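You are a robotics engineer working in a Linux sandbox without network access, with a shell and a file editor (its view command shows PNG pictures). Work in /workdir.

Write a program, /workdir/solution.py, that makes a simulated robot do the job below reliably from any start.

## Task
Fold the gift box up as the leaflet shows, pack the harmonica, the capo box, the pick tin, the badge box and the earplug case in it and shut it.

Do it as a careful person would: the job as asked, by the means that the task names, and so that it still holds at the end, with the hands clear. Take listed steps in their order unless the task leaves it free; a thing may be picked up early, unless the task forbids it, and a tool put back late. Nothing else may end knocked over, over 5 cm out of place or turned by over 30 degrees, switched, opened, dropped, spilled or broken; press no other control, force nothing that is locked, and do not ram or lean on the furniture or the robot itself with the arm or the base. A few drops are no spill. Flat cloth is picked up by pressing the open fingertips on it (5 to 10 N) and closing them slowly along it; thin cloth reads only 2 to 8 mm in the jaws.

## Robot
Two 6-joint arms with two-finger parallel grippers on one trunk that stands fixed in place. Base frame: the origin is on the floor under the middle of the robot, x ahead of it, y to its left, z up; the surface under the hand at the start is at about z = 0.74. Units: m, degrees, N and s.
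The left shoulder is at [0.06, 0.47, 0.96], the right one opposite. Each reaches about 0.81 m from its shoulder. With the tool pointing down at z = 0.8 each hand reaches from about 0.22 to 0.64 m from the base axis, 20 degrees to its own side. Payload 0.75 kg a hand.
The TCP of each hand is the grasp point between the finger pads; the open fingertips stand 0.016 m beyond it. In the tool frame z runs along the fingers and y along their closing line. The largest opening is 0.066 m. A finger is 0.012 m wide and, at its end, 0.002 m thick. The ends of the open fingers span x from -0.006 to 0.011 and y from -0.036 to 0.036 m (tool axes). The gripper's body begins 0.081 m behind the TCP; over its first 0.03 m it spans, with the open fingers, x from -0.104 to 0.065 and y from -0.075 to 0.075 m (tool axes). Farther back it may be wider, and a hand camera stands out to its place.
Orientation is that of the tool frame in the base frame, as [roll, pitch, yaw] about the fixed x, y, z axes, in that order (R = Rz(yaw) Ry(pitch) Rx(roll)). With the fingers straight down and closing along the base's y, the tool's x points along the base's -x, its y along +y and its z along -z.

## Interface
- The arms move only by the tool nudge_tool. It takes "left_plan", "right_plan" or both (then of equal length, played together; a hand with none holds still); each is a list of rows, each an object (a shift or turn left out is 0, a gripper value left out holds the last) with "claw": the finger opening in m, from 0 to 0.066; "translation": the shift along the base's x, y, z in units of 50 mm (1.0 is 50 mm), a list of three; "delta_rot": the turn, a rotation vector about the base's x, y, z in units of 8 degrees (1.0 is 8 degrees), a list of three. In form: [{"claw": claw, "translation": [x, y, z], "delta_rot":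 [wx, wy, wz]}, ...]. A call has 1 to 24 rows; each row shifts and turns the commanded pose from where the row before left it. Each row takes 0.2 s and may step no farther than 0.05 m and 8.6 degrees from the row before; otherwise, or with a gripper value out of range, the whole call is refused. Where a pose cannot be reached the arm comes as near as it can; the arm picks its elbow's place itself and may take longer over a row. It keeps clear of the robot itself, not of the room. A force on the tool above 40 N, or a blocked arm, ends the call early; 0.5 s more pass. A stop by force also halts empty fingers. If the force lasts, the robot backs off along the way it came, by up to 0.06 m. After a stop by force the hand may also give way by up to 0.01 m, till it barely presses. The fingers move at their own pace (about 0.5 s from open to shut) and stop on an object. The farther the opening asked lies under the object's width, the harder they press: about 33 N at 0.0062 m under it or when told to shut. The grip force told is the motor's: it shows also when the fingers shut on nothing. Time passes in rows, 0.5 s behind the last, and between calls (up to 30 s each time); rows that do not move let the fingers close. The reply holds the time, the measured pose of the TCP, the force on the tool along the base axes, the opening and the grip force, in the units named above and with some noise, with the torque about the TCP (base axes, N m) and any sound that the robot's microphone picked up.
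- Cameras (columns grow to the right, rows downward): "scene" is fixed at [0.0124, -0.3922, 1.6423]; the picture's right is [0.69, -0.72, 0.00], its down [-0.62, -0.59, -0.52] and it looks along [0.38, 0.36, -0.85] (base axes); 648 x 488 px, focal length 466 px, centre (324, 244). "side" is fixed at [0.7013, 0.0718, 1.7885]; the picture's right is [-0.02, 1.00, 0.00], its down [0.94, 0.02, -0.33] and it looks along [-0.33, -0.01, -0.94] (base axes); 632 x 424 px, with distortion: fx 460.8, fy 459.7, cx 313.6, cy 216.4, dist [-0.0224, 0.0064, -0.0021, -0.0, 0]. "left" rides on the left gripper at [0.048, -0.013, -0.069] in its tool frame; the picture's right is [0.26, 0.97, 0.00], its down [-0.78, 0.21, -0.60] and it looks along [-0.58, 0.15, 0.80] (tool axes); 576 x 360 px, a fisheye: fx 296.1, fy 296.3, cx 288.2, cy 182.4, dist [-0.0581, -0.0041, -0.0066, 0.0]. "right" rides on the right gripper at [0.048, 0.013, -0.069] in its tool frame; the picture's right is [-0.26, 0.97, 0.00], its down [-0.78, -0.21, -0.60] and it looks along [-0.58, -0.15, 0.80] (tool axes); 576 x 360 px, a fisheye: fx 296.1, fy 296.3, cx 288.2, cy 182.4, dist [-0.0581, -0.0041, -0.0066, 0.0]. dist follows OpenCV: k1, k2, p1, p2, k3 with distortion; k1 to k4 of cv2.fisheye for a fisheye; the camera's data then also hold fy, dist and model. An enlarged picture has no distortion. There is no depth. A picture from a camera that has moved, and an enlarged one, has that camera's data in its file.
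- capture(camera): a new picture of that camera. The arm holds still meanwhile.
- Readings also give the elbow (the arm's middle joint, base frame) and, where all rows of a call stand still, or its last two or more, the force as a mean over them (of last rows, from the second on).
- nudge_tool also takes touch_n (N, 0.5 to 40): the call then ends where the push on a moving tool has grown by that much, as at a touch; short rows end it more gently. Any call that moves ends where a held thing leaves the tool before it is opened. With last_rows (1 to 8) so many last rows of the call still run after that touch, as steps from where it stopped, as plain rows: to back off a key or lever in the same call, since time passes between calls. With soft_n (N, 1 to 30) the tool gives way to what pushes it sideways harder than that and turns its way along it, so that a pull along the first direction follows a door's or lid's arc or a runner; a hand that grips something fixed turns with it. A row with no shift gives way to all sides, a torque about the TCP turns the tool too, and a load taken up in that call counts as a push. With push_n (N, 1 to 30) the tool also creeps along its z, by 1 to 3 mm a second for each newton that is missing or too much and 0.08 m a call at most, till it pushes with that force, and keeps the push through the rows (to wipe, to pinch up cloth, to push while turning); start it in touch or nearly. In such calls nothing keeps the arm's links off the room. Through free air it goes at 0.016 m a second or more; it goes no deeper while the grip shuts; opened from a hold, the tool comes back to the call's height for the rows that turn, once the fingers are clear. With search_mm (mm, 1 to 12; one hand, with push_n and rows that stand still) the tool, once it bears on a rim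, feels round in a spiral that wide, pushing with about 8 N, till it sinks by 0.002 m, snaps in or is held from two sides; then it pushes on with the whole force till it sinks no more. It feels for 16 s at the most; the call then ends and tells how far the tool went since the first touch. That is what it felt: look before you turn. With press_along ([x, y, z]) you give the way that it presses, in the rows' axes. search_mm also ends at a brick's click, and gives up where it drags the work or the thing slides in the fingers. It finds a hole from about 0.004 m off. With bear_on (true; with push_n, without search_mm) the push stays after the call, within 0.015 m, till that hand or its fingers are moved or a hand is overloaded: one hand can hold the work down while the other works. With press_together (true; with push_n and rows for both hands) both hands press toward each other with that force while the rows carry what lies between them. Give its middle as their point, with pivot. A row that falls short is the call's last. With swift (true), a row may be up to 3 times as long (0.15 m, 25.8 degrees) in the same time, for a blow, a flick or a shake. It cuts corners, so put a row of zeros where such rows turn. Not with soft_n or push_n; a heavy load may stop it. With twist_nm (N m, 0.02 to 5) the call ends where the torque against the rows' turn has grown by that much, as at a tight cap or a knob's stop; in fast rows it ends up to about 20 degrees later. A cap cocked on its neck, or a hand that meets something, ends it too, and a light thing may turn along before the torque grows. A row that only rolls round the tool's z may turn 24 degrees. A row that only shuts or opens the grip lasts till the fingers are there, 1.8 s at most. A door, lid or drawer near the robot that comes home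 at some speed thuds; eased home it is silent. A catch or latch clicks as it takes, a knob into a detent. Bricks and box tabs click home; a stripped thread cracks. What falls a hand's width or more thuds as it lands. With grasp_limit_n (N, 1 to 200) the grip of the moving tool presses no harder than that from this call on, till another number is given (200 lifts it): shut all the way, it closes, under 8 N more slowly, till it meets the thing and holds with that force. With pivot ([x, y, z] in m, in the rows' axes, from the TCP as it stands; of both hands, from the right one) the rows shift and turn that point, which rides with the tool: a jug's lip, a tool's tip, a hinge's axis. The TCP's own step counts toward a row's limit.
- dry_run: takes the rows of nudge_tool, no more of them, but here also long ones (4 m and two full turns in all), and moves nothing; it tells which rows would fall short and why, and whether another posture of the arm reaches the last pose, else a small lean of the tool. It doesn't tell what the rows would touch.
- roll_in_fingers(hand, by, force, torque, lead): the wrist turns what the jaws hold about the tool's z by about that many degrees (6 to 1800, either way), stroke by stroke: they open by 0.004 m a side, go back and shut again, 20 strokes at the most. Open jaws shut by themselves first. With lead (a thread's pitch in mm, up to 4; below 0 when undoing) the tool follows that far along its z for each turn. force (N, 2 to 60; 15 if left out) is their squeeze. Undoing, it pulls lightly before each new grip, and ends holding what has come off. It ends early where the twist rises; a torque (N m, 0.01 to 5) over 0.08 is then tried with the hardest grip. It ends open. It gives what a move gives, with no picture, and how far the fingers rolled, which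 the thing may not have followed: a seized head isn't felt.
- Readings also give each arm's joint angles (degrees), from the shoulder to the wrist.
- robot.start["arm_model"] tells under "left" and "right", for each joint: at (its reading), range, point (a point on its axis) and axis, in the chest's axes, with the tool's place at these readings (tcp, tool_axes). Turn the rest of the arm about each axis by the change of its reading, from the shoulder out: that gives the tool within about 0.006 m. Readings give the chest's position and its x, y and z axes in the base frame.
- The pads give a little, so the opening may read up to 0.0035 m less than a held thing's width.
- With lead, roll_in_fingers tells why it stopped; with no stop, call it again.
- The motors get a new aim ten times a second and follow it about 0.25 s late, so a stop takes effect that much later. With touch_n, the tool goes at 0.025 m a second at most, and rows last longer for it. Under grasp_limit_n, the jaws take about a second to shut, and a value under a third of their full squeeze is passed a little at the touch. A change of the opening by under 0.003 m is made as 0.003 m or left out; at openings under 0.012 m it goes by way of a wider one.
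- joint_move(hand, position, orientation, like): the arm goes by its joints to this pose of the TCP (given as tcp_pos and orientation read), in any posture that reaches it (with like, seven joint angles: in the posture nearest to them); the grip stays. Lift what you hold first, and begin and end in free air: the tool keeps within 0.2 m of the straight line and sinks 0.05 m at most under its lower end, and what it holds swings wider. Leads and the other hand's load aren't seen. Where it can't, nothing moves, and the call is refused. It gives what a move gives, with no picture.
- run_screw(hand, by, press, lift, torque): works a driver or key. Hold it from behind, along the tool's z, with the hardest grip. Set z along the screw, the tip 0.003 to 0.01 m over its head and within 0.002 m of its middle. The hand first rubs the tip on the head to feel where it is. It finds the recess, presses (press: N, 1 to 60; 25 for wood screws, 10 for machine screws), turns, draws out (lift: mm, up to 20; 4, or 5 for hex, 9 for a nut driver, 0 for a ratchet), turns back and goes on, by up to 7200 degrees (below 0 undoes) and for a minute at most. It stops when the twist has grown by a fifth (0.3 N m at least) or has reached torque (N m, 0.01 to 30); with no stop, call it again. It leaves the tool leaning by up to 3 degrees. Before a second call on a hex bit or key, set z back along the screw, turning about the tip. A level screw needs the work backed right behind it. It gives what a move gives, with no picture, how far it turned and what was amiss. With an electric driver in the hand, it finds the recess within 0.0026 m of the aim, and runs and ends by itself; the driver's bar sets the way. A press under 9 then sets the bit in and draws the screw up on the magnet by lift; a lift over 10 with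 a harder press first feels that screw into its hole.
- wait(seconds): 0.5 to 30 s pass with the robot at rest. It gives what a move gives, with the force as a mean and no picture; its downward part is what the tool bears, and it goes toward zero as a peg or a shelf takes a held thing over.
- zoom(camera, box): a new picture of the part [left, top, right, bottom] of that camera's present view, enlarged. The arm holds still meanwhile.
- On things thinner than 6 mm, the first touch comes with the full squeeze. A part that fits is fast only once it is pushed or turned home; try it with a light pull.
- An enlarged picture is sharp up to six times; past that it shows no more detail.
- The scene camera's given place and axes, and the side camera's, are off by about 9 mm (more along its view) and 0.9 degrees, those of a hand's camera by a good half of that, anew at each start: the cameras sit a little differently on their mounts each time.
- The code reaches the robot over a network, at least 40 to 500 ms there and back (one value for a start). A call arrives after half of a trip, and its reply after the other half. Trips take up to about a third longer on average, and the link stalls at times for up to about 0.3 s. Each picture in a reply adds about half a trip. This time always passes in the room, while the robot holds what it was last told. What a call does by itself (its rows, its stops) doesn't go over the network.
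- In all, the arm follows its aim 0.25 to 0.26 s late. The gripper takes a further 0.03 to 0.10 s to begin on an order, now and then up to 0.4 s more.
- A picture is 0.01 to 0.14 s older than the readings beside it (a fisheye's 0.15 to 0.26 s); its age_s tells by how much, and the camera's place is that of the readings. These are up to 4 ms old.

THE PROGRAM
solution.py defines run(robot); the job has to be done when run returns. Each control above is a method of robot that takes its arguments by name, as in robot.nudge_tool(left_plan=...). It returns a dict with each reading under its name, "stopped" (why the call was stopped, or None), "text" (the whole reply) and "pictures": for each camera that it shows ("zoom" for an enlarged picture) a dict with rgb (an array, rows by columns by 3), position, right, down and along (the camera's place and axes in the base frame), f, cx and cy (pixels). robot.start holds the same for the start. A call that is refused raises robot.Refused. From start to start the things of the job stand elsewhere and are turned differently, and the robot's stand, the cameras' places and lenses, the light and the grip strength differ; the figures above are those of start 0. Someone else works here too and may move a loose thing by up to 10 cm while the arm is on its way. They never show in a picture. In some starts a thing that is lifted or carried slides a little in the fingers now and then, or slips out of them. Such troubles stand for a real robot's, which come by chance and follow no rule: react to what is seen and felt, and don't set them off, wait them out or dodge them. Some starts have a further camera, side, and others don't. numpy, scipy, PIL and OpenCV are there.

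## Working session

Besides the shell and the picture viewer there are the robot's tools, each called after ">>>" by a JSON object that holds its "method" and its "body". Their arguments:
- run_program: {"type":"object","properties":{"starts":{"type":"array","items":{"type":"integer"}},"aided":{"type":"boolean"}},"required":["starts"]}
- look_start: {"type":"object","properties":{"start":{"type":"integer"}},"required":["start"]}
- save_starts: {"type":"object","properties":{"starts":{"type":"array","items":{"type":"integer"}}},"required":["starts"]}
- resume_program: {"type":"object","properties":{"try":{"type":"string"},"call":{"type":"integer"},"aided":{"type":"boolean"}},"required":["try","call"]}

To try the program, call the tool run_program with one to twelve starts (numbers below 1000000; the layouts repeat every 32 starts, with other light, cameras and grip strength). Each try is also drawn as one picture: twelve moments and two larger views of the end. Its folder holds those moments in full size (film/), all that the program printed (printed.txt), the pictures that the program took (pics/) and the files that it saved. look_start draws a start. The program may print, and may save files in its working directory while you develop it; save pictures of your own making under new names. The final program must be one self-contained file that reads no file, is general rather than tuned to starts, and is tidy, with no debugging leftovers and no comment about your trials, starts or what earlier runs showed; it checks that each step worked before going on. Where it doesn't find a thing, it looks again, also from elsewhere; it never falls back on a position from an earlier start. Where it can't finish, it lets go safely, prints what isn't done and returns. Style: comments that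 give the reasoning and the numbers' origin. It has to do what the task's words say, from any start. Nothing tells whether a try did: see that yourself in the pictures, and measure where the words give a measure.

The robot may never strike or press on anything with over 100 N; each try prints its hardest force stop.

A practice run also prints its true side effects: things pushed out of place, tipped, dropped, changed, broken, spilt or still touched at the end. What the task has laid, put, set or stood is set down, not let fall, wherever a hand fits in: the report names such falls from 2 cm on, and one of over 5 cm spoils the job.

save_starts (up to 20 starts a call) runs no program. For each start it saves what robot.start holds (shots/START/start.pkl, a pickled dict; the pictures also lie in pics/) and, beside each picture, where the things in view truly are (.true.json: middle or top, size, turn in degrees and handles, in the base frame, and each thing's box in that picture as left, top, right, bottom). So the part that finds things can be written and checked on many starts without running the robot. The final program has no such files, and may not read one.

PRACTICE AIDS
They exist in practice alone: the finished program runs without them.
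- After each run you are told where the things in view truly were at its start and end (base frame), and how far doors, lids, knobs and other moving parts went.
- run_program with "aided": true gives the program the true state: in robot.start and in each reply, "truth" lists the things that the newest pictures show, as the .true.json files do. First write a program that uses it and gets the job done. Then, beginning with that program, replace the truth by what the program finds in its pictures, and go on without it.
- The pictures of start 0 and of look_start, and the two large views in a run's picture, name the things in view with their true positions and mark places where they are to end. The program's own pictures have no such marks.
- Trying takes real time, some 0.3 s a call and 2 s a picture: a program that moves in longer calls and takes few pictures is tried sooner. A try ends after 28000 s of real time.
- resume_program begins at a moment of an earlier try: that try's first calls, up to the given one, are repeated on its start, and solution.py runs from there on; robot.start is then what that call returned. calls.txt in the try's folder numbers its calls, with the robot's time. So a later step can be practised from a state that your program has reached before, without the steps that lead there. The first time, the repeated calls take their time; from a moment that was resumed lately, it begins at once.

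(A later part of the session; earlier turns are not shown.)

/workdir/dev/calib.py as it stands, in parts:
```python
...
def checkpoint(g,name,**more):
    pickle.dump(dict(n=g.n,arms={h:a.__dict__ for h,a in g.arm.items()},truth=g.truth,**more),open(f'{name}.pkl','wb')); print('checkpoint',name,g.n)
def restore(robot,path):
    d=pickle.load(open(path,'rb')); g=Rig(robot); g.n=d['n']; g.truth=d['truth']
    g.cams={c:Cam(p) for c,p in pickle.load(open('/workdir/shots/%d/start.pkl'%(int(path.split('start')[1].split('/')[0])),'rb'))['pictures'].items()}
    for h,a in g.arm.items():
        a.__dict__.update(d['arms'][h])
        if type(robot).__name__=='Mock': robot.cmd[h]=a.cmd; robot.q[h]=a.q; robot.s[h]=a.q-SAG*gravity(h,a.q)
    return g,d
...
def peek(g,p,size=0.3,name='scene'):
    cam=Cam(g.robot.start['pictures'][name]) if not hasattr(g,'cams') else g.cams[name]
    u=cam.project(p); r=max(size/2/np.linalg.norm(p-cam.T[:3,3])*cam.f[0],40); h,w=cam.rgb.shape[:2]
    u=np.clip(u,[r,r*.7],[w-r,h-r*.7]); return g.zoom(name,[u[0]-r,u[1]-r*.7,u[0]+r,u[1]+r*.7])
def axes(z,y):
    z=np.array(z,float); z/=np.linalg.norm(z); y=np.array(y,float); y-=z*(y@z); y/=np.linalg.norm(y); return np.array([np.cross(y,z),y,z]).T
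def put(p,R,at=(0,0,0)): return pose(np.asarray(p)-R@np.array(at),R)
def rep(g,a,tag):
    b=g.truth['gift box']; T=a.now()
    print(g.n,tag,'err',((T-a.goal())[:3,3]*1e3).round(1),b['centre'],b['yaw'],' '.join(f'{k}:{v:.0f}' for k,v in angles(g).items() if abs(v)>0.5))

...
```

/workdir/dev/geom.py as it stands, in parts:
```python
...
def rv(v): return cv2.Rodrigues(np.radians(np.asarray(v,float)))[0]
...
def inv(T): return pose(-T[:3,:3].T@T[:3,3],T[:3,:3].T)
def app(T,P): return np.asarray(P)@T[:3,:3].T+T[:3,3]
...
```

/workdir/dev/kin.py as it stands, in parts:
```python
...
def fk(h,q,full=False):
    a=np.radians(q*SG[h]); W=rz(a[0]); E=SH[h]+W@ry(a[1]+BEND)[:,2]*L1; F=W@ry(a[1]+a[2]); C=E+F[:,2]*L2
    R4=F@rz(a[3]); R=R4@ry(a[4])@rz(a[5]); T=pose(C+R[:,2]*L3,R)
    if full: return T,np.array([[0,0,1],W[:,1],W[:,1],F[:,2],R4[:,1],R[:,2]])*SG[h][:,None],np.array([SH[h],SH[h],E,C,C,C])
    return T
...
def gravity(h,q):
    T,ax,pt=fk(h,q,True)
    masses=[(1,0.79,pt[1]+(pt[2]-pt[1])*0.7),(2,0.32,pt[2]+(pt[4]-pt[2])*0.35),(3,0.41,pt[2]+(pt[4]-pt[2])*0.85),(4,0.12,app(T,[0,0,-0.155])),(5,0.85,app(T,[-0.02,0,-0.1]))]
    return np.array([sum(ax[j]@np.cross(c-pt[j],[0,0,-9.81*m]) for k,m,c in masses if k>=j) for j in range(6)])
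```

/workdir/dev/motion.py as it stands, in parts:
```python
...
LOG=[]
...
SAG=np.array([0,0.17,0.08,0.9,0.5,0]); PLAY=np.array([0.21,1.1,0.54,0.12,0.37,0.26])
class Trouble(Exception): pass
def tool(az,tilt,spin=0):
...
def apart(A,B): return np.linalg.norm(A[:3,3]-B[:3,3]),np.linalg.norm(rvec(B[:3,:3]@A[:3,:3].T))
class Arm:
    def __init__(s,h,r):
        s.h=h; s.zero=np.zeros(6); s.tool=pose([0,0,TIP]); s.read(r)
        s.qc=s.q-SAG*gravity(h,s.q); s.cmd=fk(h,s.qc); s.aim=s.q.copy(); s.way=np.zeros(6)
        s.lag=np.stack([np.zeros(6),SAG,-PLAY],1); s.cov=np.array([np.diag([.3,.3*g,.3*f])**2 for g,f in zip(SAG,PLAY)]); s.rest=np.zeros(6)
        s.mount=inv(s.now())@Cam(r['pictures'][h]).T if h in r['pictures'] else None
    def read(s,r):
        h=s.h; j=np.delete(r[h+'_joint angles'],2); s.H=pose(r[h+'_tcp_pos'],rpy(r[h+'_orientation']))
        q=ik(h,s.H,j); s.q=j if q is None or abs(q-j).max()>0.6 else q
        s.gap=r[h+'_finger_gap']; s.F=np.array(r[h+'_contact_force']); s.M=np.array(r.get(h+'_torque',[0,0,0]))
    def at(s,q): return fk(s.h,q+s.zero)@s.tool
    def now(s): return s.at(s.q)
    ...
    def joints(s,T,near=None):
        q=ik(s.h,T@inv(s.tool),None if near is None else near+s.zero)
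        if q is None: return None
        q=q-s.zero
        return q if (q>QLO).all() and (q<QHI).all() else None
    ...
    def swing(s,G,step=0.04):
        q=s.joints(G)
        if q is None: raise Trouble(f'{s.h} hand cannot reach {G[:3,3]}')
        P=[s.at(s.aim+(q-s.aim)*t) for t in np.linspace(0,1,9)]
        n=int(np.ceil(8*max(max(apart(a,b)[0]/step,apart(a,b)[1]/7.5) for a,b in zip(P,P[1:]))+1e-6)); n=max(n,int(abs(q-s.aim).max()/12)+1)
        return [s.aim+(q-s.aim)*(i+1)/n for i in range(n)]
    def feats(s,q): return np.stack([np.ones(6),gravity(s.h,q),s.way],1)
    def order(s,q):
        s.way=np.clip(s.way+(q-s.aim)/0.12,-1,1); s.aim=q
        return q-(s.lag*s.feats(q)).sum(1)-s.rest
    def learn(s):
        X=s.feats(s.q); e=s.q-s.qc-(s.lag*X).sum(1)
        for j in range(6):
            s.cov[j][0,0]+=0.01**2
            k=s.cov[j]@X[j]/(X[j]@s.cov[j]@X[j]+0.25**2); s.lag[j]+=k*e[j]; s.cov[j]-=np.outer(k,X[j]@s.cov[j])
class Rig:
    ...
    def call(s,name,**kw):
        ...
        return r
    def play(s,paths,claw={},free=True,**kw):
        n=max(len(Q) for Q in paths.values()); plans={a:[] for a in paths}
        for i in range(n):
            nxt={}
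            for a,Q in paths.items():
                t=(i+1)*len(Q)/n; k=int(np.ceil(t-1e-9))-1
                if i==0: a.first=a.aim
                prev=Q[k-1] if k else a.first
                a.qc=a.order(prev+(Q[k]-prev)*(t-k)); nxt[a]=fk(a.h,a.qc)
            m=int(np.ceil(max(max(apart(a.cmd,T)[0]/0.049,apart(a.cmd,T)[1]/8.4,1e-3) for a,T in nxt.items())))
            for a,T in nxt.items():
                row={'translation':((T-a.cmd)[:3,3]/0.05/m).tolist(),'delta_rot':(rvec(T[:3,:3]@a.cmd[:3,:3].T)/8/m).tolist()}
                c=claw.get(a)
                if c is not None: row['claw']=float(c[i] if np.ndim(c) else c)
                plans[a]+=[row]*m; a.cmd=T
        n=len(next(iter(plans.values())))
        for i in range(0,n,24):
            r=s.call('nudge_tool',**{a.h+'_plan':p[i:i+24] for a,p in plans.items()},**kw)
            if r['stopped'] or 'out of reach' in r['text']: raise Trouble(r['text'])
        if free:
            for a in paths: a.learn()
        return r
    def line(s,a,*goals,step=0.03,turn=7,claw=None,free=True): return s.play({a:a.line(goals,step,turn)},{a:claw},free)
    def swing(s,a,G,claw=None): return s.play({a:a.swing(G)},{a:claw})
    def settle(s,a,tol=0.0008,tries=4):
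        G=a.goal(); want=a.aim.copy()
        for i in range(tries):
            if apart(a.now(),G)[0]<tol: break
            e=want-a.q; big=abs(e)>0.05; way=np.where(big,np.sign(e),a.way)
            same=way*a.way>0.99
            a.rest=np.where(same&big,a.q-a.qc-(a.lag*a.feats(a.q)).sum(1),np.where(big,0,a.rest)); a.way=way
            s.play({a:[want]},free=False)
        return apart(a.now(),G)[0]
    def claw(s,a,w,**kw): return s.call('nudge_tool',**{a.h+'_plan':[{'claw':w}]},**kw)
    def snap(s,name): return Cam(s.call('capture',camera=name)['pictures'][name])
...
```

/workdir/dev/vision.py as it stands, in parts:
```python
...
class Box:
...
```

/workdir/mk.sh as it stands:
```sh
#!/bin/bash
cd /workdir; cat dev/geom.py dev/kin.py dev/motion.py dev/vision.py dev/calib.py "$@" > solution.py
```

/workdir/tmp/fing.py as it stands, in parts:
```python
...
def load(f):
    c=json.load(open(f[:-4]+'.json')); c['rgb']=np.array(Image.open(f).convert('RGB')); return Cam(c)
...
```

>>> {"method": "resume_program", "body": {"try": "008_start23", "call": 46, "aided": true}}

```text
start 23: the program ran to its end; ended at 89 s after 15 calls; force stops 0; side effects: gift box is still touched; picture: runs/014_start23/film.png
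truly, at the start (base frame, m): gift box middle [0.388, -0.06, 0.741], turned -4.0 degrees; harmonica middle [0.428, -0.369, 0.75], turned -20.0 degrees; gift box inside top [0.388, -0.059, 0.743], turned -4.0 degrees; capo box middle [0.598, -0.346, 0.75], turned 98.0 degrees; pick tin middle [0.325, -0.477, 0.749], turned 149.0 degrees; badge box middle [0.291, 0.298, 0.749], turned 172.0 degrees; earplug case middle [0.473, 0.441, 0.75], turned -24.0 degrees; gift box inner wall middle [0.375, -0.222, 0.741], turned to -0.0 degrees (shut 90.0, open 0.0); gift box wall top middle [0.378, -0.193, 0.741], turned to -0.0 degrees (shut 90.0, open 0.0); gift box front wall middle [0.38, -0.163, 0.741], turned to -0.0 degrees (shut 90.0, open 0.0); gift box right front ear middle [0.503, -0.172, 0.741], turned to -0.0 degrees (shut 90.0, open 0.0); gift box left front ear middle [0.257, -0.153, 0.741], turned to -0.0 degrees (shut 90.0, open 0.0); gift box left back ear middle [0.273, 0.051, 0.741], turned to 0.0 degrees (shut 90.0, open 0.0); gift box left lid wing middle [0.291, 0.152, 0.741], turned to 0.0 degrees (shut 90.0, open 0.0); gift box left side middle [0.265, -0.051, 0.741], turned to 0.0 degrees (shut 90.0, open 0.0); gift box back wall middle [0.395, 0.043, 0.741], turned to -0.0 degrees (shut 90.0, open 0.0)
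truly, at the end (base frame, m): gift box middle [0.398, -0.068, 0.741], turned -4.0 degrees; harmonica middle [0.428, -0.369, 0.75], turned -20.0 degrees; gift box inside top [0.399, -0.066, 0.743], turned -4.0 degrees; capo box middle [0.598, -0.346, 0.75], turned 98.0 degrees; pick tin middle [0.325, -0.477, 0.749], turned 149.0 degrees; badge box middle [0.291, 0.298, 0.749], turned 172.0 degrees; earplug case middle [0.473, 0.441, 0.75], turned -24.0 degrees; gift box left side middle [0.276, -0.06, 0.742], turned to 0.0 degrees (shut 90.0, open 0.0); gift box right side middle [0.521, -0.076, 0.742], turned to 0.3 degrees (shut 90.0, open 0.0); gift box left front ear middle [0.269, -0.162, 0.742], turned to -0.0 degrees (shut 90.0, open 0.0); gift box left back ear middle [0.283, 0.043, 0.742], turned to 0.0 degrees (shut 90.0, open 0.0); gift box back wall middle [0.405, 0.035, 0.741], turned to 0.0 degrees (shut 90.0, open 0.0); gift box front wall middle [0.392, -0.171, 0.742], turned to 0.0 degrees (shut 90.0, open 0.0); gift box right back ear middle [0.528, 0.026, 0.742], turned to 0.0 degrees (shut 90.0, open 0.0); gift box right front ear middle [0.514, -0.178, 0.742], turned to 0.0 degrees (shut 90.0, open 0.0); gift box wall top middle [0.39, -0.201, 0.742], turned to 0.0 degrees (shut 90.0, open 0.0)
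truly, parts that move: gift box inner wall turns from 90 (shut) to 0 (open) degrees: -0 at the start, -0 to -0 on the way, -0 at the end; gift box wall top turns from 90 (shut) to 0 (open) degrees: -0 at the start, -0 to -0 on the way, 0 at the end; gift box front wall turns from 90 (shut) to 0 (open) degrees: -0 at the start, -0 to -0 on the way, 0 at the end; gift box right front ear turns from 90 (shut) to 0 (open) degrees: -0 at the start, -0 to -0 on the way, 0 at the end; gift box left front ear turns from 90 (shut) to 0 (open) degrees: -0 at the start, -0 to -0 on the way, -0 at the end; gift box left back ear turns from 90 (shut) to 0 (open) degrees: 0 at the start, 0 to 0 on the way, 0 at the end; gift box left lid wing turns from 90 (shut) to 0 (open) degrees: 0 at the start, 0 to 0 on the way, 0 at the end; gift box left side turns from 90 (shut) to 0 (open) degrees: 0 at the start, 0 to 6.4 on the way, 0 at the end
49 hold err [ 4.2 -9.2 21.2] [0.392, -0.066, 0.741] -4.0 
53 relocate [ 5.16 -4.98 -0.  ] [0.08 0.29 0.06] 143 173 [394.88 -68.39] -4.3
[ 64.93  35.72  96.5   -3.59  45.07 163.66]
55 vert fast finger [-160.3   -1.2    1.9] r 63.8 a 0 F [-12. -21.  18.] err [-2.4 -0.5  5.8] [0.393, -0.067, 0.741] -4.0 
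56 edge finger [-154.6    2.9    2. ] r 58.1 a 0 F [-14. -17.  12.] err [-8.3  4.2  4.7] [0.393, -0.067, 0.741] -4.0 
57 edge finger [-146.8    5.2    1.9] r 50.3 a 0 F [-17. -15.  12.] err [-10.3   6.6   4.4] [0.395, -0.067, 0.741] -5.0 
59 15 finger [-143.     2.6    9. ] r 47.1 a 9 F [ -7.  -1. -10.] err [-7.6  3.4 -3.3] [0.398, -0.068, 0.742] -4.0 -side:6
60 45 finger [-128.5    1.3   33. ] r 44.9 a 45 F [ -3.  -2. -10.] err [-0.8  1.2  0.3] [0.398, -0.068, 0.741] -4.0 
checkpoint c 61
```

```bash
cd /workdir; cat > tmp/fitk.py <<'E'
import pickle,glob,numpy as np,sys
exec(open('dev/geom.py').read()+open('dev/kin.py').read())
np.set_printoptions(precision=3,suppress=True,linewidth=200)
D={'left':[],'right':[]}
for f in sys.argv[1:]:
    for e in pickle.load(open(f,'rb')):
        if e[1]!='nudge_tool': continue
        for h in D:
            q,qc,aim,way,F,gap,T,M=e[2][h][:8]
            H,ax,pt=fk(h,q,True); tau=np.array([ax[j]@(np.cross(H[:3,3]-pt[j],F)+M) for j in range(6)])
            D[h].append((tau,q-qc,gravity(h,q),q))
for h in D:
    tau,d,g,q=map(np.array,zip(*D[h]))
    for j in range(6):
        X=np.c_[d[:,j],g[:,j],np.ones(len(d))]; c=np.linalg.lstsq(X,tau[:,j],rcond=None)[0]
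        print(h,j,'tau = %.3f*(q-qc) + %.3f*g + %.3f'%tuple(c),'rms',(tau[:,j]-X@c).std().round(3),'range d',d[:,j].min().round(2),d[:,j].max().round(2),'g',g[:,j].min().round(2),g[:,j].max().round(2))
E
python3 tmp/fitk.py runs/01[234]*/log.pkl
```

```text
left 0 tau = 2.765*(q-qc) + 0.000*g + -0.433 rms 0.644 range d -0.0 0.55 g 0.0 0.0
left 1 tau = 6.002*(q-qc) + 0.342*g + -7.873 rms 0.867 range d -0.6 0.73 g 9.15 10.66
left 2 tau = 6.762*(q-qc) + 4.142*g + -16.286 rms 0.99 range d -0.64 0.6 g 3.66 4.47
left 3 tau = 0.091*(q-qc) + -0.960*g + 0.136 rms 0.061 range d -3.56 -0.46 g -0.12 0.04
left 4 tau = 3.304*(q-qc) + -6.461*g + 3.926 rms 0.433 range d -0.43 1.27 g 0.35 0.66
left 5 tau = -0.019*(q-qc) + 10.082*g + 0.043 rms 0.048 range d 0.61 3.79 g -0.0 -0.0
right 0 tau = 1.041*(q-qc) + 0.000*g + -0.244 rms 1.621 range d -4.5 1.26 g 0.0 0.0
right 1 tau = 0.233*(q-qc) + -0.114*g + 0.128 rms 2.066 range d -4.44 3.64 g 2.66 10.65
right 2 tau = 3.108*(q-qc) + -4.125*g + 14.073 rms 2.417 range d -1.18 4.28 g 2.97 4.28
right 3 tau = 0.825*(q-qc) + -0.771*g + 0.123 rms 0.206 range d -1.03 1.16 g -0.4 0.08
right 4 tau = 1.653*(q-qc) + -14.267*g + -0.266 rms 3.106 range d -0.87 1.7 g -0.12 0.19
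right 5 tau = 0.128*(q-qc) + -2.192*g + 0.013 rms 0.059 range d -1.38 1.87 g -0.01 0.03
```

```bash
cd /workdir; python3 tmp/fitk.py runs/01[24]*/log.pkl; cat >> tmp/fitk.py <<'E'
tau,d,g,q=map(np.array,zip(*D['right']))
for a,b,c in zip(tau,d,g): print(a.round(2),b.round(2),c[1:5].round(2))
E
python3 tmp/fitk.py runs/01[24]*/log.pkl | tail -32
```

```text
left 0 tau = 2.685*(q-qc) + 0.000*g + -0.312 rms 0.53 range d -0.0 0.55 g 0.0 0.0
left 1 tau = 5.790*(q-qc) + 0.250*g + -7.122 rms 0.795 range d -0.6 0.69 g 9.15 10.66
left 2 tau = 6.319*(q-qc) + 3.957*g + -15.642 rms 0.958 range d -0.64 0.6 g 3.66 4.47
left 3 tau = 0.120*(q-qc) + -1.325*g + 0.146 rms 0.054 range d -3.56 -0.46 g -0.12 0.04
left 4 tau = 3.775*(q-qc) + -8.041*g + 4.654 rms 0.403 range d -0.43 1.07 g 0.35 0.66
left 5 tau = -0.018*(q-qc) + 9.780*g + 0.038 rms 0.042 range d 0.61 3.79 g -0.0 -0.0
right 0 tau = 3.319*(q-qc) + 0.000*g + -0.444 rms 1.215 range d -0.74 1.26 g 0.0 0.0
right 1 tau = 0.466*(q-qc) + -0.162*g + 0.054 rms 2.178 range d -0.33 3.64 g 2.66 10.65
right 2 tau = 5.053*(q-qc) + -2.962*g + 9.652 rms 2.094 range d -1.18 1.37 g 2.97 4.28
right 3 tau = 0.847*(q-qc) + -0.818*g + 0.120 rms 0.213 range d -1.03 1.16 g -0.4 0.08
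right 4 tau = -0.227*(q-qc) + -19.372*g + -0.513 rms 3.096 range d -0.87 0.88 g -0.12 0.17
right 5 tau = 0.184*(q-qc) + -3.387*g + 0.038 rms 0.056 range d -1.38 0.54 g -0.0 0.03
right 1 tau = 0.466*(q-qc) + -0.162*g + 0.054 rms 2.178 range d -0.33 3.64 g 2.66 10.65
right 2 tau = 5.053*(q-qc) + -2.962*g + 9.652 rms 2.094 range d -1.18 1.37 g 2.97 4.28
right 3 tau = 0.847*(q-qc) + -0.818*g + 0.120 rms 0.213 range d -1.03 1.16 g -0.4 0.08
right 4 tau = -0.227*(q-qc) + -19.372*g + -0.513 rms 3.096 range d -0.87 0.88 g -0.12 0.17
right 5 tau = 0.184*(q-qc) + -3.387*g + 0.038 rms 0.056 range d -1.38 0.54 g -0.0 0.03
[ 0.4  -0.07 -2.97  0.28 -2.3   0.04] [-0.16  1.44  0.3  -0.12 -0.45 -0.03] [2.67 4.28 0.   0.17]
[ 0.03 -0.06 -2.76 -0.05 -2.1   0.02] [-0.17  1.49  0.27 -0.12 -0.36 -0.04] [2.67 4.28 0.   0.16]
[ 0.11 -0.24 -2.65  0.02 -1.86  0.02] [-0.27  1.45  0.32 -0.02 -0.37 -0.16] [2.67 4.28 0.   0.16]
[ 1.7   3.41  6.86 -0.43  6.05  0.02] [-0.08  0.49  1.37 -0.7  -0.48  0.15] [10.65  4.26 -0.4   0.11]
[-0.46 -2.87 -2.72  0.25 -1.17  0.04] [ 0.38  0.87 -0.27 -0.83  0.09  0.43] [10.58  4.14 -0.39  0.08]
[ 0.45 -2.53  0.5   0.05  2.06  0.01] [ 0.29  0.24  0.47 -0.69 -0.02  0.54] [10.58  4.13 -0.39  0.08]
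[-3.3  -3.51 -7.58 -0.1  -5.82 -0.01] [-0.36  2.89 -0.91 -0.77  0.17  0.25] [10.51  4.1  -0.39  0.09]
[-2.92 -3.69 -7.68  0.05 -5.62 -0.03] [-0.42  2.84 -0.86 -0.73  0.19  0.11] [10.42  4.07 -0.38  0.08]
[-3.97 -2.54 -7.5  -0.34 -5.86 -0.06] [-0.74  2.83 -0.89 -0.91 -0.13  0.1 ] [10.35  4.04 -0.37  0.09]
[-4.54 -1.24 -6.9  -0.52 -6.36 -0.04] [-0.74  2.83 -0.4  -1.03 -0.87  0.06] [10.32  4.04 -0.37  0.09]
[-0.26  2.31  1.27 -0.5  -0.15 -0.09] [-0.02  2.82 -0.25 -0.62  0.02  0.2 ] [10.29  4.03 -0.38  0.07]
[ 0.3   2.23  1.25 -0.3  -0.1  -0.07] [-0.01  3.15 -0.49 -0.56  0.38  0.14] [10.29  4.02 -0.38  0.07]
[-1.75 -0.2  -4.92  0.02 -4.6   0.01] [-0.02  3.49 -0.66 -0.5   0.18  0.17] [10.29  4.03 -0.38  0.07]
[-2.   -1.15 -6.52  0.14 -5.54 -0.05] [-0.06  3.15 -0.24 -0.43  0.01 -0.01] [10.26  4.03 -0.38  0.07]
[-2.32 -1.12 -6.48  0.03 -5.62 -0.03] [-0.1   3.31 -0.45 -0.38 -0.05 -0.15] [10.25  4.04 -0.38  0.07]
[-2.05 -0.22 -5.41 -0.03 -5.19 -0.04] [-0.1   3.44 -0.65 -0.33 -0.18 -0.07] [10.2   4.05 -0.38  0.08]
[-2.05 -0.78 -6.23  0.13 -5.34 -0.03] [-0.09  3.64 -1.18 -0.44  0.61  0.07] [10.11  4.05 -0.38  0.08]
[ 0.38 -0.03 -2.81  0.26 -2.22  0.04] [-0.18  1.44  0.31 -0.12 -0.45 -0.05] [2.67 4.28 0.   0.17]
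[ 0.03 -0.04 -2.66 -0.06 -2.05  0.02] [-0.17  1.47  0.3  -0.12 -0.38 -0.03] [2.67 4.28 0.   0.16]
[ 0.11 -0.23 -2.57  0.01 -1.8   0.02] [-0.27  1.43  0.35 -0.02 -0.39 -0.15] [2.66 4.28 0.   0.16]
[-0.24  1.31  5.22  0.04  3.39 -0.01] [-0.53  0.45  1.12  0.49 -0.25 -1.03] [ 7.76  3.39  0.07 -0.12]
[ 0.63 -2.63 -2.43  0.22 -0.49  0.05] [ 0.35  0.47 -0.1   0.31 -0.25 -0.33] [ 7.95  3.    0.07 -0.12]
[ 0.85 -2.93  6.16  0.32  5.32 -0.37] [ 0.33 -0.33  0.86  0.49  0.88 -1.38] [ 7.98  2.97  0.07 -0.12]
[ 2.54 -1.38  5.71  0.92  4.06 -0.19] [ 1.06 -0.06  0.77  0.83  0.29 -0.65] [ 8.08  3.01  0.07 -0.12]
[ 3.89 -1.44  5.59  1.32  3.9  -0.15] [ 1.26  0.01  0.73  1.16  0.05 -0.6 ] [ 8.16  3.04  0.07 -0.11]
[ 2.52  5.06  3.65  0.81  0.46 -0.03] [ 0.89  3.01  0.77  0.78 -0.53 -0.08] [ 8.13  3.08  0.07 -0.12]
[0.78 4.64 3.3  0.36 0.38 0.03] [ 0.18  2.52  0.9   0.32 -0.63  0.19] [ 8.1   3.25  0.08 -0.11]
```

```bash
cd /workdir; python3 - <<'E'
s=open('dev/motion.py').read()
s=s.replace("class Trouble","GIVE=np.array([0.33,0.17,0.17,0.7,0.7,3.0])\nclass Trouble")
s=s.replace("s.rest=np.zeros(6)\n","s.rest=np.zeros(6); s.force=np.zeros(3); s.point=np.zeros(3)\n")
s=s.replace("""    def order(s,q):
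        s.way=np.clip(s.way+(q-s.aim)/0.12,-1,1); s.aim=q
        return q-(s.lag*s.feats(q)).sum(1)-s.rest""","""    def order(s,q,f):
        s.way=np.clip(s.way+(q-s.aim)/0.12,-1,1); s.aim=q
        _,ax,pt=fk(s.h,q,True); load=(ax*np.cross(app(s.at(q),s.point)-pt,f)).sum(1)
        return q-(s.lag*s.feats(q)).sum(1)-s.rest+GIVE*load""")
s=s.replace("def play(s,paths,claw={},free=True,**kw):","def play(s,paths,claw={},free=True,force={},**kw):")
s=s.replace("if i==0: a.first=a.aim","if i==0: a.first=a.aim; a.f0=a.force; a.force=np.array(force.get(a,a.force),float)")
s=s.replace("a.qc=a.order(prev+(Q[k]-prev)*(t-k));","a.qc=a.order(prev+(Q[k]-prev)*(t-k),a.f0+(a.force-a.f0)*(i+1)/n);")
s=s.replace("for a in paths: a.learn()","for a in paths:\n                if not a.force.any(): a.learn()")
s=s.replace("def line(s,a,*goals,step=0.03,turn=7,claw=None,free=True): return s.play({a:a.line(goals,step,turn)},{a:claw},free)",
"def line(s,a,*goals,step=0.03,turn=7,claw=None,free=True,force=None,**kw): return s.play({a:a.line(goals,step,turn)},{a:claw},free,{} if force is None else {a:force},**kw)\n    def push(s,a,f,rows=3): return s.play({a:[a.aim]*rows},free=False,force={a:f})")
s=s.replace("        return apart(a.now(),G)[0]\n","        a.rest=np.zeros(6)\n        return apart(a.now(),G)[0]\n")
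open('dev/motion.py','w').write(s)
E
cat > dev/e8.py <<'E'
def run(robot):
    g,d=restore(robot,'/workdir/runs/008_start23/cal.pkl'); L,R=g.L,g.R; box=Box(d['T'])
    try:
        a=R
        def P(x,z,lean,gap):
            return put(box.at(-x,0,z),box.T[:3,:3]@rv([0,lean,0])@axes([0,0,-1],[-1,0,0]),(0,-gap/2,0))
        def where(tag):
            A,B=app(inv(box.T),app(a.now(),[[0,-a.gap/2,0],[0,a.gap/2,0]]))*1e3; rep(g,a,f'{tag} A {A.round(1)} B {B.round(1)} gap {a.gap*1e3:.1f} grip {g.last[a.h+"_grasp_force"]} F {a.F.round(0)}')
        def peekt(): peek(g,box.at(-100,0,30),name='scene')
        g.swing(a,P(90,50,-2,.066),claw=0.066); g.line(a,P(90,9,-2,.066)); where('hover'); g.snap('right')
        g.line(a,P(90,2,-2,.066),step=0.004,free=False); a.point=np.array([0,-0.03,0]); g.push(a,[0,0,-15]); where('press')
        g.claw(a,0.04,grasp_limit_n=8); where('pinch'); gap=a.gap; x=90+(66-gap*1e3)/2
        for lean in (3,8,15,22):
            g.line(a,P(x,2,lean,gap),turn=2.5,free=False); where(lean)
        g.snap('right'); peekt()
        checkpoint(g,'c',T=box.T)
    finally: pickle.dump(LOG,open('log.pkl','wb'))
E
./mk.sh dev/e8.py; python3 dev/mock.py 23 | tail -12
```

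```text
48 hover A [-90.5   0.3  10.9] B [-156.4    0.5    8.7] gap 66.0 grip 0 F [0 0 0] err [-0.4  0.4  1.9] [0.388, -0.06, 0.741] -4.0 
51 press A [-93.5  -8.   -8.8] B [-159.5   -7.8  -10.3] gap 66.0 grip 0 F [0 0 0] err [ -4.1  -7.6 -10.4] [0.388, -0.06, 0.741] -4.0 
52 pinch A [-106.5   -7.9   -9. ] B [-146.5   -7.8   -9.9] gap 40.0 grip 0 F [0 0 0] err [ -4.1  -7.6 -10.3] [0.388, -0.06, 0.741] -4.0 
53 3 A [-107.3   -7.1   -8.7] B [-147.2   -7.    -6. ] gap 40.0 grip 0 F [0 0 0] err [ -4.8  -6.7 -10.4] [0.388, -0.06, 0.741] -4.0 
54 8 A [-107.    -6.6   -8.6] B [-146.5   -6.5   -2.5] gap 40.0 grip 0 F [0 0 0] err [ -4.4  -6.3 -10.4] [0.388, -0.06, 0.741] -4.0 
55 15 A [-106.3   -6.    -8.6] B [-144.9   -5.9    2.1] gap 40.0 grip 0 F [0 0 0] err [ -3.7  -5.7 -10.4] [0.388, -0.06, 0.741] -4.0 
56 22 A [-105.5   -5.4   -8.7] B [-142.5   -5.3    6.5] gap 40.0 grip 0 F [0 0 0] err [ -2.9  -5.2 -10.6] [0.388, -0.06, 0.741] -4.0 
checkpoint c 58
calls 12 time 10.7
```

>>> {"method": "resume_program", "body": {"try": "008_start23", "call": 46, "aided": true}}

```text
start 23: the program ran to its end; ended at 86 s after 12 calls; force stops 0; side effects: gift box is still touched; gift box left side is still touched; picture: runs/015_start23/film.png
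truly, at the start (base frame, m): gift box middle [0.388, -0.06, 0.741], turned -4.0 degrees; harmonica middle [0.428, -0.369, 0.75], turned -20.0 degrees; gift box inside top [0.388, -0.059, 0.743], turned -4.0 degrees; capo box middle [0.598, -0.346, 0.75], turned 98.0 degrees; pick tin middle [0.325, -0.477, 0.749], turned 149.0 degrees; badge box middle [0.291, 0.298, 0.749], turned 172.0 degrees; earplug case middle [0.473, 0.441, 0.75], turned -24.0 degrees; gift box inner wall middle [0.375, -0.222, 0.741], turned to -0.0 degrees (shut 90.0, open 0.0); gift box wall top middle [0.378, -0.193, 0.741], turned to -0.0 degrees (shut 90.0, open 0.0); gift box front wall middle [0.38, -0.163, 0.741], turned to -0.0 degrees (shut 90.0, open 0.0); gift box right front ear middle [0.503, -0.172, 0.741], turned to -0.0 degrees (shut 90.0, open 0.0); gift box left front ear middle [0.257, -0.153, 0.741], turned to -0.0 degrees (shut 90.0, open 0.0); gift box left back ear middle [0.273, 0.051, 0.741], turned to 0.0 degrees (shut 90.0, open 0.0); gift box left lid wing middle [0.291, 0.152, 0.741], turned to 0.0 degrees (shut 90.0, open 0.0); gift box left side middle [0.265, -0.051, 0.741], turned to 0.0 degrees (shut 90.0, open 0.0); gift box back wall middle [0.395, 0.043, 0.741], turned to -0.0 degrees (shut 90.0, open 0.0)
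truly, at the end (base frame, m): gift box middle [0.387, -0.059, 0.741], turned -4.0 degrees; harmonica middle [0.428, -0.369, 0.75], turned -20.0 degrees; gift box inside top [0.387, -0.058, 0.743], turned -4.0 degrees; capo box middle [0.598, -0.346, 0.75], turned 98.0 degrees; pick tin middle [0.325, -0.477, 0.749], turned 149.0 degrees; badge box middle [0.291, 0.298, 0.749], turned 172.0 degrees; earplug case middle [0.473, 0.441, 0.75], turned -24.0 degrees; gift box left side middle [0.267, -0.05, 0.753], turned to 26.7 degrees (shut 90.0, open 0.0); gift box left back ear middle [0.275, 0.052, 0.753], turned to 0.0 degrees (shut 90.0, open 0.0); gift box left front ear middle [0.259, -0.152, 0.753], turned to 0.0 degrees (shut 90.0, open 0.0); gift box back wall middle [0.395, 0.044, 0.741], turned to 0.0 degrees (shut 90.0, open 0.0); gift box front wall middle [0.379, -0.162, 0.742], turned to 0.0 degrees (shut 90.0, open 0.0); gift box wall top middle [0.377, -0.192, 0.742], turned to -0.0 degrees (shut 90.0, open 0.0); gift box inner wall middle [0.375, -0.221, 0.742], turned to -0.0 degrees (shut 90.0, open 0.0); gift box left lid wing middle [0.291, 0.153, 0.742], turned to 0.0 degrees (shut 90.0, open 0.0); gift box lid middle [0.403, 0.141, 0.742], turned to -0.0 degrees (shut 90.0, open 0.0)
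truly, parts that move: gift box inner wall turns from 90 (shut) to 0 (open) degrees: -0 at the start, -0 to -0 on the way, -0 at the end; gift box wall top turns from 90 (shut) to 0 (open) degrees: -0 at the start, -0 to -0 on the way, -0 at the end; gift box front wall turns from 90 (shut) to 0 (open) degrees: -0 at the start, -0 to -0 on the way, 0 at the end; gift box right front ear turns from 90 (shut) to 0 (open) degrees: -0 at the start, -0 to -0 on the way, -0 at the end; gift box left front ear turns from 90 (shut) to 0 (open) degrees: -0 at the start, -0 to -0 on the way, 0 at the end; gift box left back ear turns from 90 (shut) to 0 (open) degrees: 0 at the start, 0 to 0 on the way, 0 at the end; gift box left lid wing turns from 90 (shut) to 0 (open) degrees: 0 at the start, 0 to 0 on the way, 0 at the end; gift box left side turns from 90 (shut) to 0 (open) degrees: 0 at the start, 0 to 26.7 on the way, 26.7 at the end
48 hover A [-91.5  -0.8  10.7] B [-157.5   -0.5    8.4] gap 66.0 grip 0.1 F [3. 4. 5.] err [-1.6 -0.5  1.7] [0.388, -0.06, 0.741] -4.0 
51 press A [-91.4  -0.5   4.3] B [-157.     0.2    1.8] gap 65.6 grip 0.0 F [-2. -4. 18.] err [-1.2 -0.1  2.2] [0.388, -0.06, 0.741] -4.0 
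52 pinch A [-92.5  -0.6   4.3] B [-150.2   -0.3    1.8] gap 57.8 grip 6.7 F [ 3.  4. 22.] err [ 1.6 -0.5  2.2] [0.387, -0.06, 0.741] -4.0 
53 3 A [-92.5  -0.7   4.4] B [-150.1   -0.5    6.9] gap 57.6 grip 6.8 F [ -7. -14.  18.] err [ 1.6 -0.7  2.1] [0.387, -0.06, 0.741] -4.0 -side:6
54 8 A [-92.3  -0.6   4.4] B [-149.2   -0.3   12.1] gap 57.4 grip 7.8 F [ -7. -13.  19.] err [ 1.9 -0.6  2.3] [0.387, -0.06, 0.741] -4.0 -side:11
55 15 A [-92.2  -0.7   4.9] B [-147.4   -0.4   19.1] gap 57.0 grip 6.5 F [ -9. -16.  19.] err [ 2.2 -0.7  2.5] [0.387, -0.06, 0.741] -4.0 -side:19
56 22 A [-92.   -0.7   4.6] B [-144.4   -0.4   25.3] gap 56.4 grip 6.0 F [-12. -18.  19.] err [ 2.6 -0.8  2.1] [0.387, -0.059, 0.741] -4.0 -side:27
checkpoint c 58
```

```bash
cd /workdir; cat > dev/e9.py <<'E'
def run(robot):
    g,d=restore(robot,'/workdir/runs/015_start23/c.pkl'); L,R=g.L,g.R; box=Box(d['T'])
    try:
        a=R
        def P(x,z,lean,gap):
            return put(box.at(-x,0,z),box.T[:3,:3]@rv([0,lean,0])@axes([0,0,-1],[-1,0,0]),(0,-gap/2,0))
        def where(tag):
            A,B=app(inv(box.T),app(a.now(),[[0,-a.gap/2,0],[0,a.gap/2,0]]))*1e3; rep(g,a,f'{tag} A {A.round(1)} B {B.round(1)} gap {a.gap*1e3:.1f} grip {g.last[a.h+"_grasp_force"]}')
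        def peekt(): peek(g,box.at(-100,0,30),name='scene')
        st=[22,0.056]
        def go(lean,gap):
            n=int(max(abs(lean-st[0])/3,abs(gap-st[1])/0.004,1))+1; S=np.linspace(st,[lean,gap],n+1)[1:]; st[:]=lean,gap
            a.point=np.array([0,-gap/2,0])
            g.play({a:[a.joints(P(93,2,l,w),a.aim) for l,w in S]},{a:S[:,1]},free=False); where(f'lean {lean} claw {gap}')
        go(22,0.066); go(5,0.066); go(15,0.045); go(15,0.03); go(5,0.066); go(10,0.04); go(10,0.012); go(5,0.066); g.call('wait',seconds=5); where('waited')
        go(20,0.012); peekt(); go(5,0.066); go(20,0.03); go(38,0.012); go(10,0.066); g.call('wait',seconds=10); where('waited')
        g.snap('right'); peekt()
        checkpoint(g,'c',T=box.T)
    finally: pickle.dump(LOG,open('log.pkl','wb'))
E
./mk.sh dev/e9.py; python3 dev/mock.py 23 | tail -3
```

```text
74 waited A [-96.9  -7.4  -9.5] B [-161.7   -7.     2.9] gap 66.0 grip 0 err [ -4.3  -6.9 -11. ] [0.387, -0.059, 0.741] -4.0 
checkpoint c 76
calls 18 time 44.9
```

>>> {"method": "resume_program", "body": {"try": "015_start23", "call": 58, "aided": true}}

```text
start 23: the program ran to its end; ended at 134 s after 18 calls; force stops 0; side effects: gift box is still touched; picture: runs/016_start23/film.png
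truly, at the start (base frame, m): gift box middle [0.388, -0.06, 0.741], turned -4.0 degrees; harmonica middle [0.428, -0.369, 0.75], turned -20.0 degrees; gift box inside top [0.388, -0.059, 0.743], turned -4.0 degrees; capo box middle [0.598, -0.346, 0.75], turned 98.0 degrees; pick tin middle [0.325, -0.477, 0.749], turned 149.0 degrees; badge box middle [0.291, 0.298, 0.749], turned 172.0 degrees; earplug case middle [0.473, 0.441, 0.75], turned -24.0 degrees; gift box inner wall middle [0.375, -0.222, 0.741], turned to -0.0 degrees (shut 90.0, open 0.0); gift box wall top middle [0.378, -0.193, 0.741], turned to -0.0 degrees (shut 90.0, open 0.0); gift box front wall middle [0.38, -0.163, 0.741], turned to -0.0 degrees (shut 90.0, open 0.0); gift box right front ear middle [0.503, -0.172, 0.741], turned to -0.0 degrees (shut 90.0, open 0.0); gift box left front ear middle [0.257, -0.153, 0.741], turned to -0.0 degrees (shut 90.0, open 0.0); gift box left back ear middle [0.273, 0.051, 0.741], turned to 0.0 degrees (shut 90.0, open 0.0); gift box left lid wing middle [0.291, 0.152, 0.741], turned to 0.0 degrees (shut 90.0, open 0.0); gift box left side middle [0.265, -0.051, 0.741], turned to 0.0 degrees (shut 90.0, open 0.0); gift box back wall middle [0.395, 0.043, 0.741], turned to -0.0 degrees (shut 90.0, open 0.0)
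truly, at the end (base frame, m): gift box middle [0.391, -0.059, 0.741], turned -5.0 degrees; harmonica middle [0.428, -0.369, 0.75], turned -20.0 degrees; gift box inside top [0.392, -0.057, 0.743], turned -5.0 degrees; capo box middle [0.598, -0.346, 0.75], turned 98.0 degrees; pick tin middle [0.325, -0.477, 0.749], turned 149.0 degrees; badge box middle [0.291, 0.298, 0.749], turned 172.0 degrees; earplug case middle [0.473, 0.441, 0.75], turned -24.0 degrees; gift box left side middle [0.269, -0.048, 0.745], turned to 6.5 degrees (shut 90.0, open 0.0); gift box left back ear middle [0.278, 0.054, 0.744], turned to 0.0 degrees (shut 90.0, open 0.0); gift box left front ear middle [0.26, -0.15, 0.744], turned to 0.0 degrees (shut 90.0, open 0.0); gift box back wall middle [0.401, 0.044, 0.742], turned to 0.0 degrees (shut 90.0, open 0.0); gift box front wall middle [0.382, -0.162, 0.742], turned to 0.1 degrees (shut 90.0, open 0.0); gift box wall top middle [0.38, -0.191, 0.742], turned to -0.0 degrees (shut 90.0, open 0.0); gift box left lid wing middle [0.298, 0.155, 0.742], turned to 0.0 degrees (shut 90.0, open 0.0); gift box inner wall middle [0.377, -0.221, 0.742], turned to -0.0 degrees (shut 90.0, open 0.0); gift box lid middle [0.409, 0.142, 0.742], turned to -0.0 degrees (shut 90.0, open 0.0)
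truly, parts that move: gift box inner wall turns from 90 (shut) to 0 (open) degrees: -0 at the start, -0 to -0 on the way, -0 at the end; gift box wall top turns from 90 (shut) to 0 (open) degrees: -0 at the start, -0 to -0 on the way, -0 at the end; gift box front wall turns from 90 (shut) to 0 (open) degrees: -0 at the start, -0 to 0.1 on the way, 0.1 at the end; gift box right front ear turns from 90 (shut) to 0 (open) degrees: -0 at the start, -0 to -0 on the way, -0 at the end; gift box left front ear turns from 90 (shut) to 0 (open) degrees: -0 at the start, -0 to -0 on the way, 0 at the end; gift box left back ear turns from 90 (shut) to 0 (open) degrees: 0 at the start, 0 to 0 on the way, 0 at the end; gift box left lid wing turns from 90 (shut) to 0 (open) degrees: 0 at the start, 0 to 0 on the way, 0 at the end; gift box left side turns from 90 (shut) to 0 (open) degrees: 0 at the start, 0 to 26.7 on the way, 6.5 at the end
59 lean 22 claw 0.066 A [-91.6  -0.    4.8] B [-152.1    0.5   29.2] gap 65.2 grip 0.1 err [1.8 0.1 2.6] [0.388, -0.059, 0.741] -4.0 -side:7
60 lean 5 claw 0.066 A [-91.9   0.5   4.7] B [-157.5    1.    10.5] gap 65.8 grip 0.1 err [1.2 0.7 2.7] [0.388, -0.059, 0.741] -4.0 -side:7
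61 lean 15 claw 0.045 A [-93.8   0.5   4.5] B [-138.5    0.6   16.7] gap 46.4 grip 0.1 err [-1.4  0.7  2.8] [0.386, -0.059, 0.741] -5.0 -side:7
62 lean 15 claw 0.03 A [-94.4   0.5   4.4] B [-123.5    0.6   12.3] gap 30.2 grip 0.1 err [-1.4  0.6  2.5] [0.386, -0.059, 0.741] -5.0 -side:7
63 lean 5 claw 0.066 A [-91.3   1.8   4.6] B [-156.9    1.9    9.9] gap 65.8 grip 0.6 err [1.9 1.7 2.3] [0.389, -0.058, 0.741] -5.0 -side:7
64 lean 10 claw 0.04 A [-92.8   2.7   4.7] B [-131.6    2.7   11.7] gap 39.4 grip 0.0 err [0.7 2.7 2.7] [0.389, -0.057, 0.741] -5.0 -side:9
65 lean 10 claw 0.012 A [-94.8   2.5   4.5] B [-107.4    2.4    6.7] gap 12.8 grip 0.0 err [-2.   2.6  2.6] [0.388, -0.057, 0.741] -5.0 -side:9
66 lean 5 claw 0.066 A [-90.2   1.2   4.5] B [-156.     1.     9.9] gap 66.0 grip 0.1 err [2.9 0.9 2.3] [0.392, -0.059, 0.741] -5.0 -side:6
67 waited A [-90.8   0.8   4.8] B [-156.6    0.6   10.2] gap 66.0 grip 0.1 err [2.2 0.5 2.6] [0.391, -0.059, 0.741] -5.0 -side:6
68 lean 20 claw 0.012 A [-94.3  -0.1   4.6] B [-104.8   -0.1    8.4] gap 11.2 grip 0.2 err [-0.9 -0.   2.4] [0.388, -0.059, 0.741] -5.0 -side:6
70 lean 5 claw 0.066 A [-90.2   1.3   4.7] B [-155.9    1.4   10.1] gap 66.0 grip 0.1 err [2.9 1.1 2.5] [0.392, -0.059, 0.741] -5.0 -side:6
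71 lean 20 claw 0.03 A [-93.9   0.7   4.5] B [-120.2    0.7   14. ] gap 28.0 grip 0.0 err [0.1 0.7 2.1] [0.39, -0.059, 0.741] -5.0 -side:6
72 lean 38 claw 0.012 A [-93.8   0.4   4.7] B [-103.6    0.3   12.3] gap 12.4 grip 0.1 err [-0.9  0.4  2.8] [0.389, -0.059, 0.741] -5.0 -side:6
73 lean 10 claw 0.066 A [-91.3   2.4   4.8] B [-156.4    2.1   15.9] gap 66.0 grip 0.0 err [1.8 2.1 2.6] [0.392, -0.058, 0.741] -5.0 -side:6
74 waited A [-91.9   1.1   4.5] B [-157.     0.8   15.5] gap 66.0 grip 0.0 err [1.1 0.8 2.3] [0.391, -0.059, 0.741] -5.0 -side:6
checkpoint c 76
```

```bash
cd /workdir; python3 - <<'E'
s=open('dev/e9.py').read()
i=s.index("        go(22,0.066)"); j=s.index("        g.snap('right'); peekt()")
s=s[:i]+"""        go(25,0.048); go(20,0.04); go(10,0.03); go(5,0.066); go(5,0.04); go(5,0.012); go(5,0.066); g.call('wait',seconds=5); where('waited')
        go(5,0.03); go(20,0.012); peekt(); go(5,0.03); go(5,0.066); go(5,0.03); go(40,0.012); go(10,0.04); go(10,0.066); g.call('wait',seconds=20); where('waited')
"""+s[j:]
open('dev/e9.py','w').write(s)
E
./mk.sh dev/e9.py; python3 dev/mock.py 23 | tail -1
```

```text
calls 20 time 56.7
```

>>> {"method": "resume_program", "body": {"try": "015_start23", "call": 58, "aided": true}}

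```text
start 23: the program ran to its end; ended at 147 s after 20 calls; force stops 0; side effects: gift box left side is still touched; picture: runs/017_start23/film.png
truly, at the start (base frame, m): gift box middle [0.388, -0.06, 0.741], turned -4.0 degrees; harmonica middle [0.428, -0.369, 0.75], turned -20.0 degrees; gift box inside top [0.388, -0.059, 0.743], turned -4.0 degrees; capo box middle [0.598, -0.346, 0.75], turned 98.0 degrees; pick tin middle [0.325, -0.477, 0.749], turned 149.0 degrees; badge box middle [0.291, 0.298, 0.749], turned 172.0 degrees; earplug case middle [0.473, 0.441, 0.75], turned -24.0 degrees; gift box inner wall middle [0.375, -0.222, 0.741], turned to -0.0 degrees (shut 90.0, open 0.0); gift box wall top middle [0.378, -0.193, 0.741], turned to -0.0 degrees (shut 90.0, open 0.0); gift box front wall middle [0.38, -0.163, 0.741], turned to -0.0 degrees (shut 90.0, open 0.0); gift box right front ear middle [0.503, -0.172, 0.741], turned to -0.0 degrees (shut 90.0, open 0.0); gift box left front ear middle [0.257, -0.153, 0.741], turned to -0.0 degrees (shut 90.0, open 0.0); gift box left back ear middle [0.273, 0.051, 0.741], turned to 0.0 degrees (shut 90.0, open 0.0); gift box left lid wing middle [0.291, 0.152, 0.741], turned to 0.0 degrees (shut 90.0, open 0.0); gift box left side middle [0.265, -0.051, 0.741], turned to 0.0 degrees (shut 90.0, open 0.0); gift box back wall middle [0.395, 0.043, 0.741], turned to -0.0 degrees (shut 90.0, open 0.0)
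truly, at the end (base frame, m): gift box middle [0.398, -0.059, 0.742], turned -5.0 degrees; harmonica middle [0.428, -0.369, 0.75], turned -20.0 degrees; gift box inside top [0.398, -0.057, 0.743], turned -5.0 degrees; capo box middle [0.598, -0.346, 0.75], turned 98.0 degrees; pick tin middle [0.325, -0.477, 0.749], turned 149.0 degrees; badge box middle [0.291, 0.298, 0.749], turned 172.0 degrees; earplug case middle [0.473, 0.441, 0.75], turned -24.0 degrees; gift box left side middle [0.275, -0.049, 0.743], turned to 3.0 degrees (shut 90.0, open 0.0); gift box left back ear middle [0.283, 0.053, 0.743], turned to 0.0 degrees (shut 90.0, open 0.0); gift box left front ear middle [0.267, -0.151, 0.743], turned to 0.0 degrees (shut 90.0, open 0.0); gift box back wall middle [0.406, 0.044, 0.742], turned to 0.0 degrees (shut 90.0, open 0.0); gift box front wall middle [0.389, -0.162, 0.742], turned to 0.3 degrees (shut 90.0, open 0.0); gift box wall top middle [0.387, -0.191, 0.742], turned to -0.0 degrees (shut 90.0, open 0.0); gift box left lid wing middle [0.302, 0.154, 0.742], turned to 0.4 degrees (shut 90.0, open 0.0); gift box inner wall middle [0.385, -0.221, 0.742], turned to -0.0 degrees (shut 90.0, open 0.0); gift box lid middle [0.414, 0.142, 0.742], turned to -0.0 degrees (shut 90.0, open 0.0)
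truly, parts that move: gift box inner wall turns from 90 (shut) to 0 (open) degrees: -0 at the start, -0 to -0 on the way, -0 at the end; gift box wall top turns from 90 (shut) to 0 (open) degrees: -0 at the start, -0 to -0 on the way, -0 at the end; gift box front wall turns from 90 (shut) to 0 (open) degrees: -0 at the start, -0 to 0.3 on the way, 0.3 at the end; gift box right front ear turns from 90 (shut) to 0 (open) degrees: -0 at the start, -0 to -0 on the way, -0 at the end; gift box left front ear turns from 90 (shut) to 0 (open) degrees: -0 at the start, -0 to -0 on the way, 0 at the end; gift box left back ear turns from 90 (shut) to 0 (open) degrees: 0 at the start, 0 to 0 on the way, 0 at the end; gift box left lid wing turns from 90 (shut) to 0 (open) degrees: 0 at the start, 0 to 0.4 on the way, 0.4 at the end; gift box left side turns from 90 (shut) to 0 (open) degrees: 0 at the start, 0 to 26.7 on the way, 3 at the end
59 lean 25 claw 0.048 A [-92.5   1.1   4.7] B [-134.7    1.3   24.3] gap 46.6 grip 0.1 err [1.2 1.1 2.4] [0.388, -0.058, 0.741] -5.0 -side:8
60 lean 20 claw 0.04 A [-93.7   1.1   5. ] B [-130.6    1.1   18.1] gap 39.2 grip 0.1 err [-0.3  1.1  2.7] [0.387, -0.058, 0.741] -5.0 -side:8
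61 lean 10 claw 0.03 A [-94.    1.3   4.5] B [-125.1    1.5   10.1] gap 31.6 grip 0.1 err [-1.7  1.5  2.7] [0.387, -0.058, 0.741] -5.0 -side:8
62 lean 5 claw 0.066 A [-91.    1.8   4.4] B [-156.8    2.2   10. ] gap 66.0 grip 0.2 err [2.1 1.8 2.3] [0.39, -0.058, 0.741] -5.0 -side:7
63 lean 5 claw 0.04 A [-93.3   2.8   4.5] B [-146.9    2.9    9.3] gap 53.8 grip 7.8 err [-7.   3.4  3.2] [0.39, -0.058, 0.741] -5.0 -side:8
64 lean 5 claw 0.012 A [-82.3   6.2   4.3] B [-131.3    5.8    8.9] gap 49.2 grip 7.3 err [-7.3  6.6  4.1] [0.405, -0.054, 0.742] -4.0 -side:7
65 lean 5 claw 0.066 A [-88.9   1.    5. ] B [-154.7    1.3   10.2] gap 66.0 grip 0.5 err [4.2 0.8 2.7] [0.401, -0.058, 0.742] -4.0 -side:4
66 waited A [-89.9   0.6   4.9] B [-155.7    0.8   10.1] gap 66.0 grip 0.7 err [3.1 0.5 2.6] [0.4, -0.058, 0.742] -4.0 -side:4
67 lean 5 claw 0.03 A [-94.6   0.4   4.4] B [-125.     0.5    7.1] gap 30.6 grip 0.2 err [-1.8  0.6  2.4] [0.396, -0.057, 0.744] -4.0 -side:1
68 lean 20 claw 0.012 A [-95.1   0.4   4.7] B [-104.9    0.3    8.3] gap 10.4 grip 0.1 err [-1.4  0.4  2.5] [0.396, -0.057, 0.744] -4.0 -side:1
70 lean 5 claw 0.03 A [-93.2   2.    4.7] B [-123.2    2.     7.3] gap 30.2 grip 0.0 err [-0.1  2.   2.7] [0.398, -0.057, 0.742] -4.0 -side:1
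71 lean 5 claw 0.066 A [-89.7   1.8   4.9] B [-155.5    1.8   10.1] gap 66.0 grip 0.0 err [3.4 1.5 2.6] [0.401, -0.057, 0.742] -4.0 -side:2
72 lean 5 claw 0.03 A [-94.6   1.2   4.4] B [-125.5    1.1    7.1] gap 31.0 grip 0.1 err [-2.   1.3  2.5] [0.396, -0.058, 0.744] -4.0 -side:2
73 lean 40 claw 0.012 A [-94.2   0.6   4.7] B [-102.9    0.5   12. ] gap 11.4 grip 0.1 err [-0.9  0.6  2.5] [0.396, -0.057, 0.742] -4.0 -side:2
74 lean 10 claw 0.04 A [-93.9   2.    4.8] B [-132.8    2.2   11.6] gap 39.4 grip 0.0 err [-0.5  2.1  2.8] [0.397, -0.057, 0.742] -4.0 -side:2
75 lean 10 claw 0.066 A [-91.3   2.2   4.9] B [-156.4    2.3   16.1] gap 66.0 grip 0.2 err [1.8 2.1 2.8] [0.399, -0.058, 0.742] -5.0 -side:2
76 waited A [-92.8   0.9   5. ] B [-157.9    0.9   16.2] gap 66.0 grip 0.1 err [0.2 0.9 2.8] [0.398, -0.059, 0.742] -5.0 -side:3
checkpoint c 78
```

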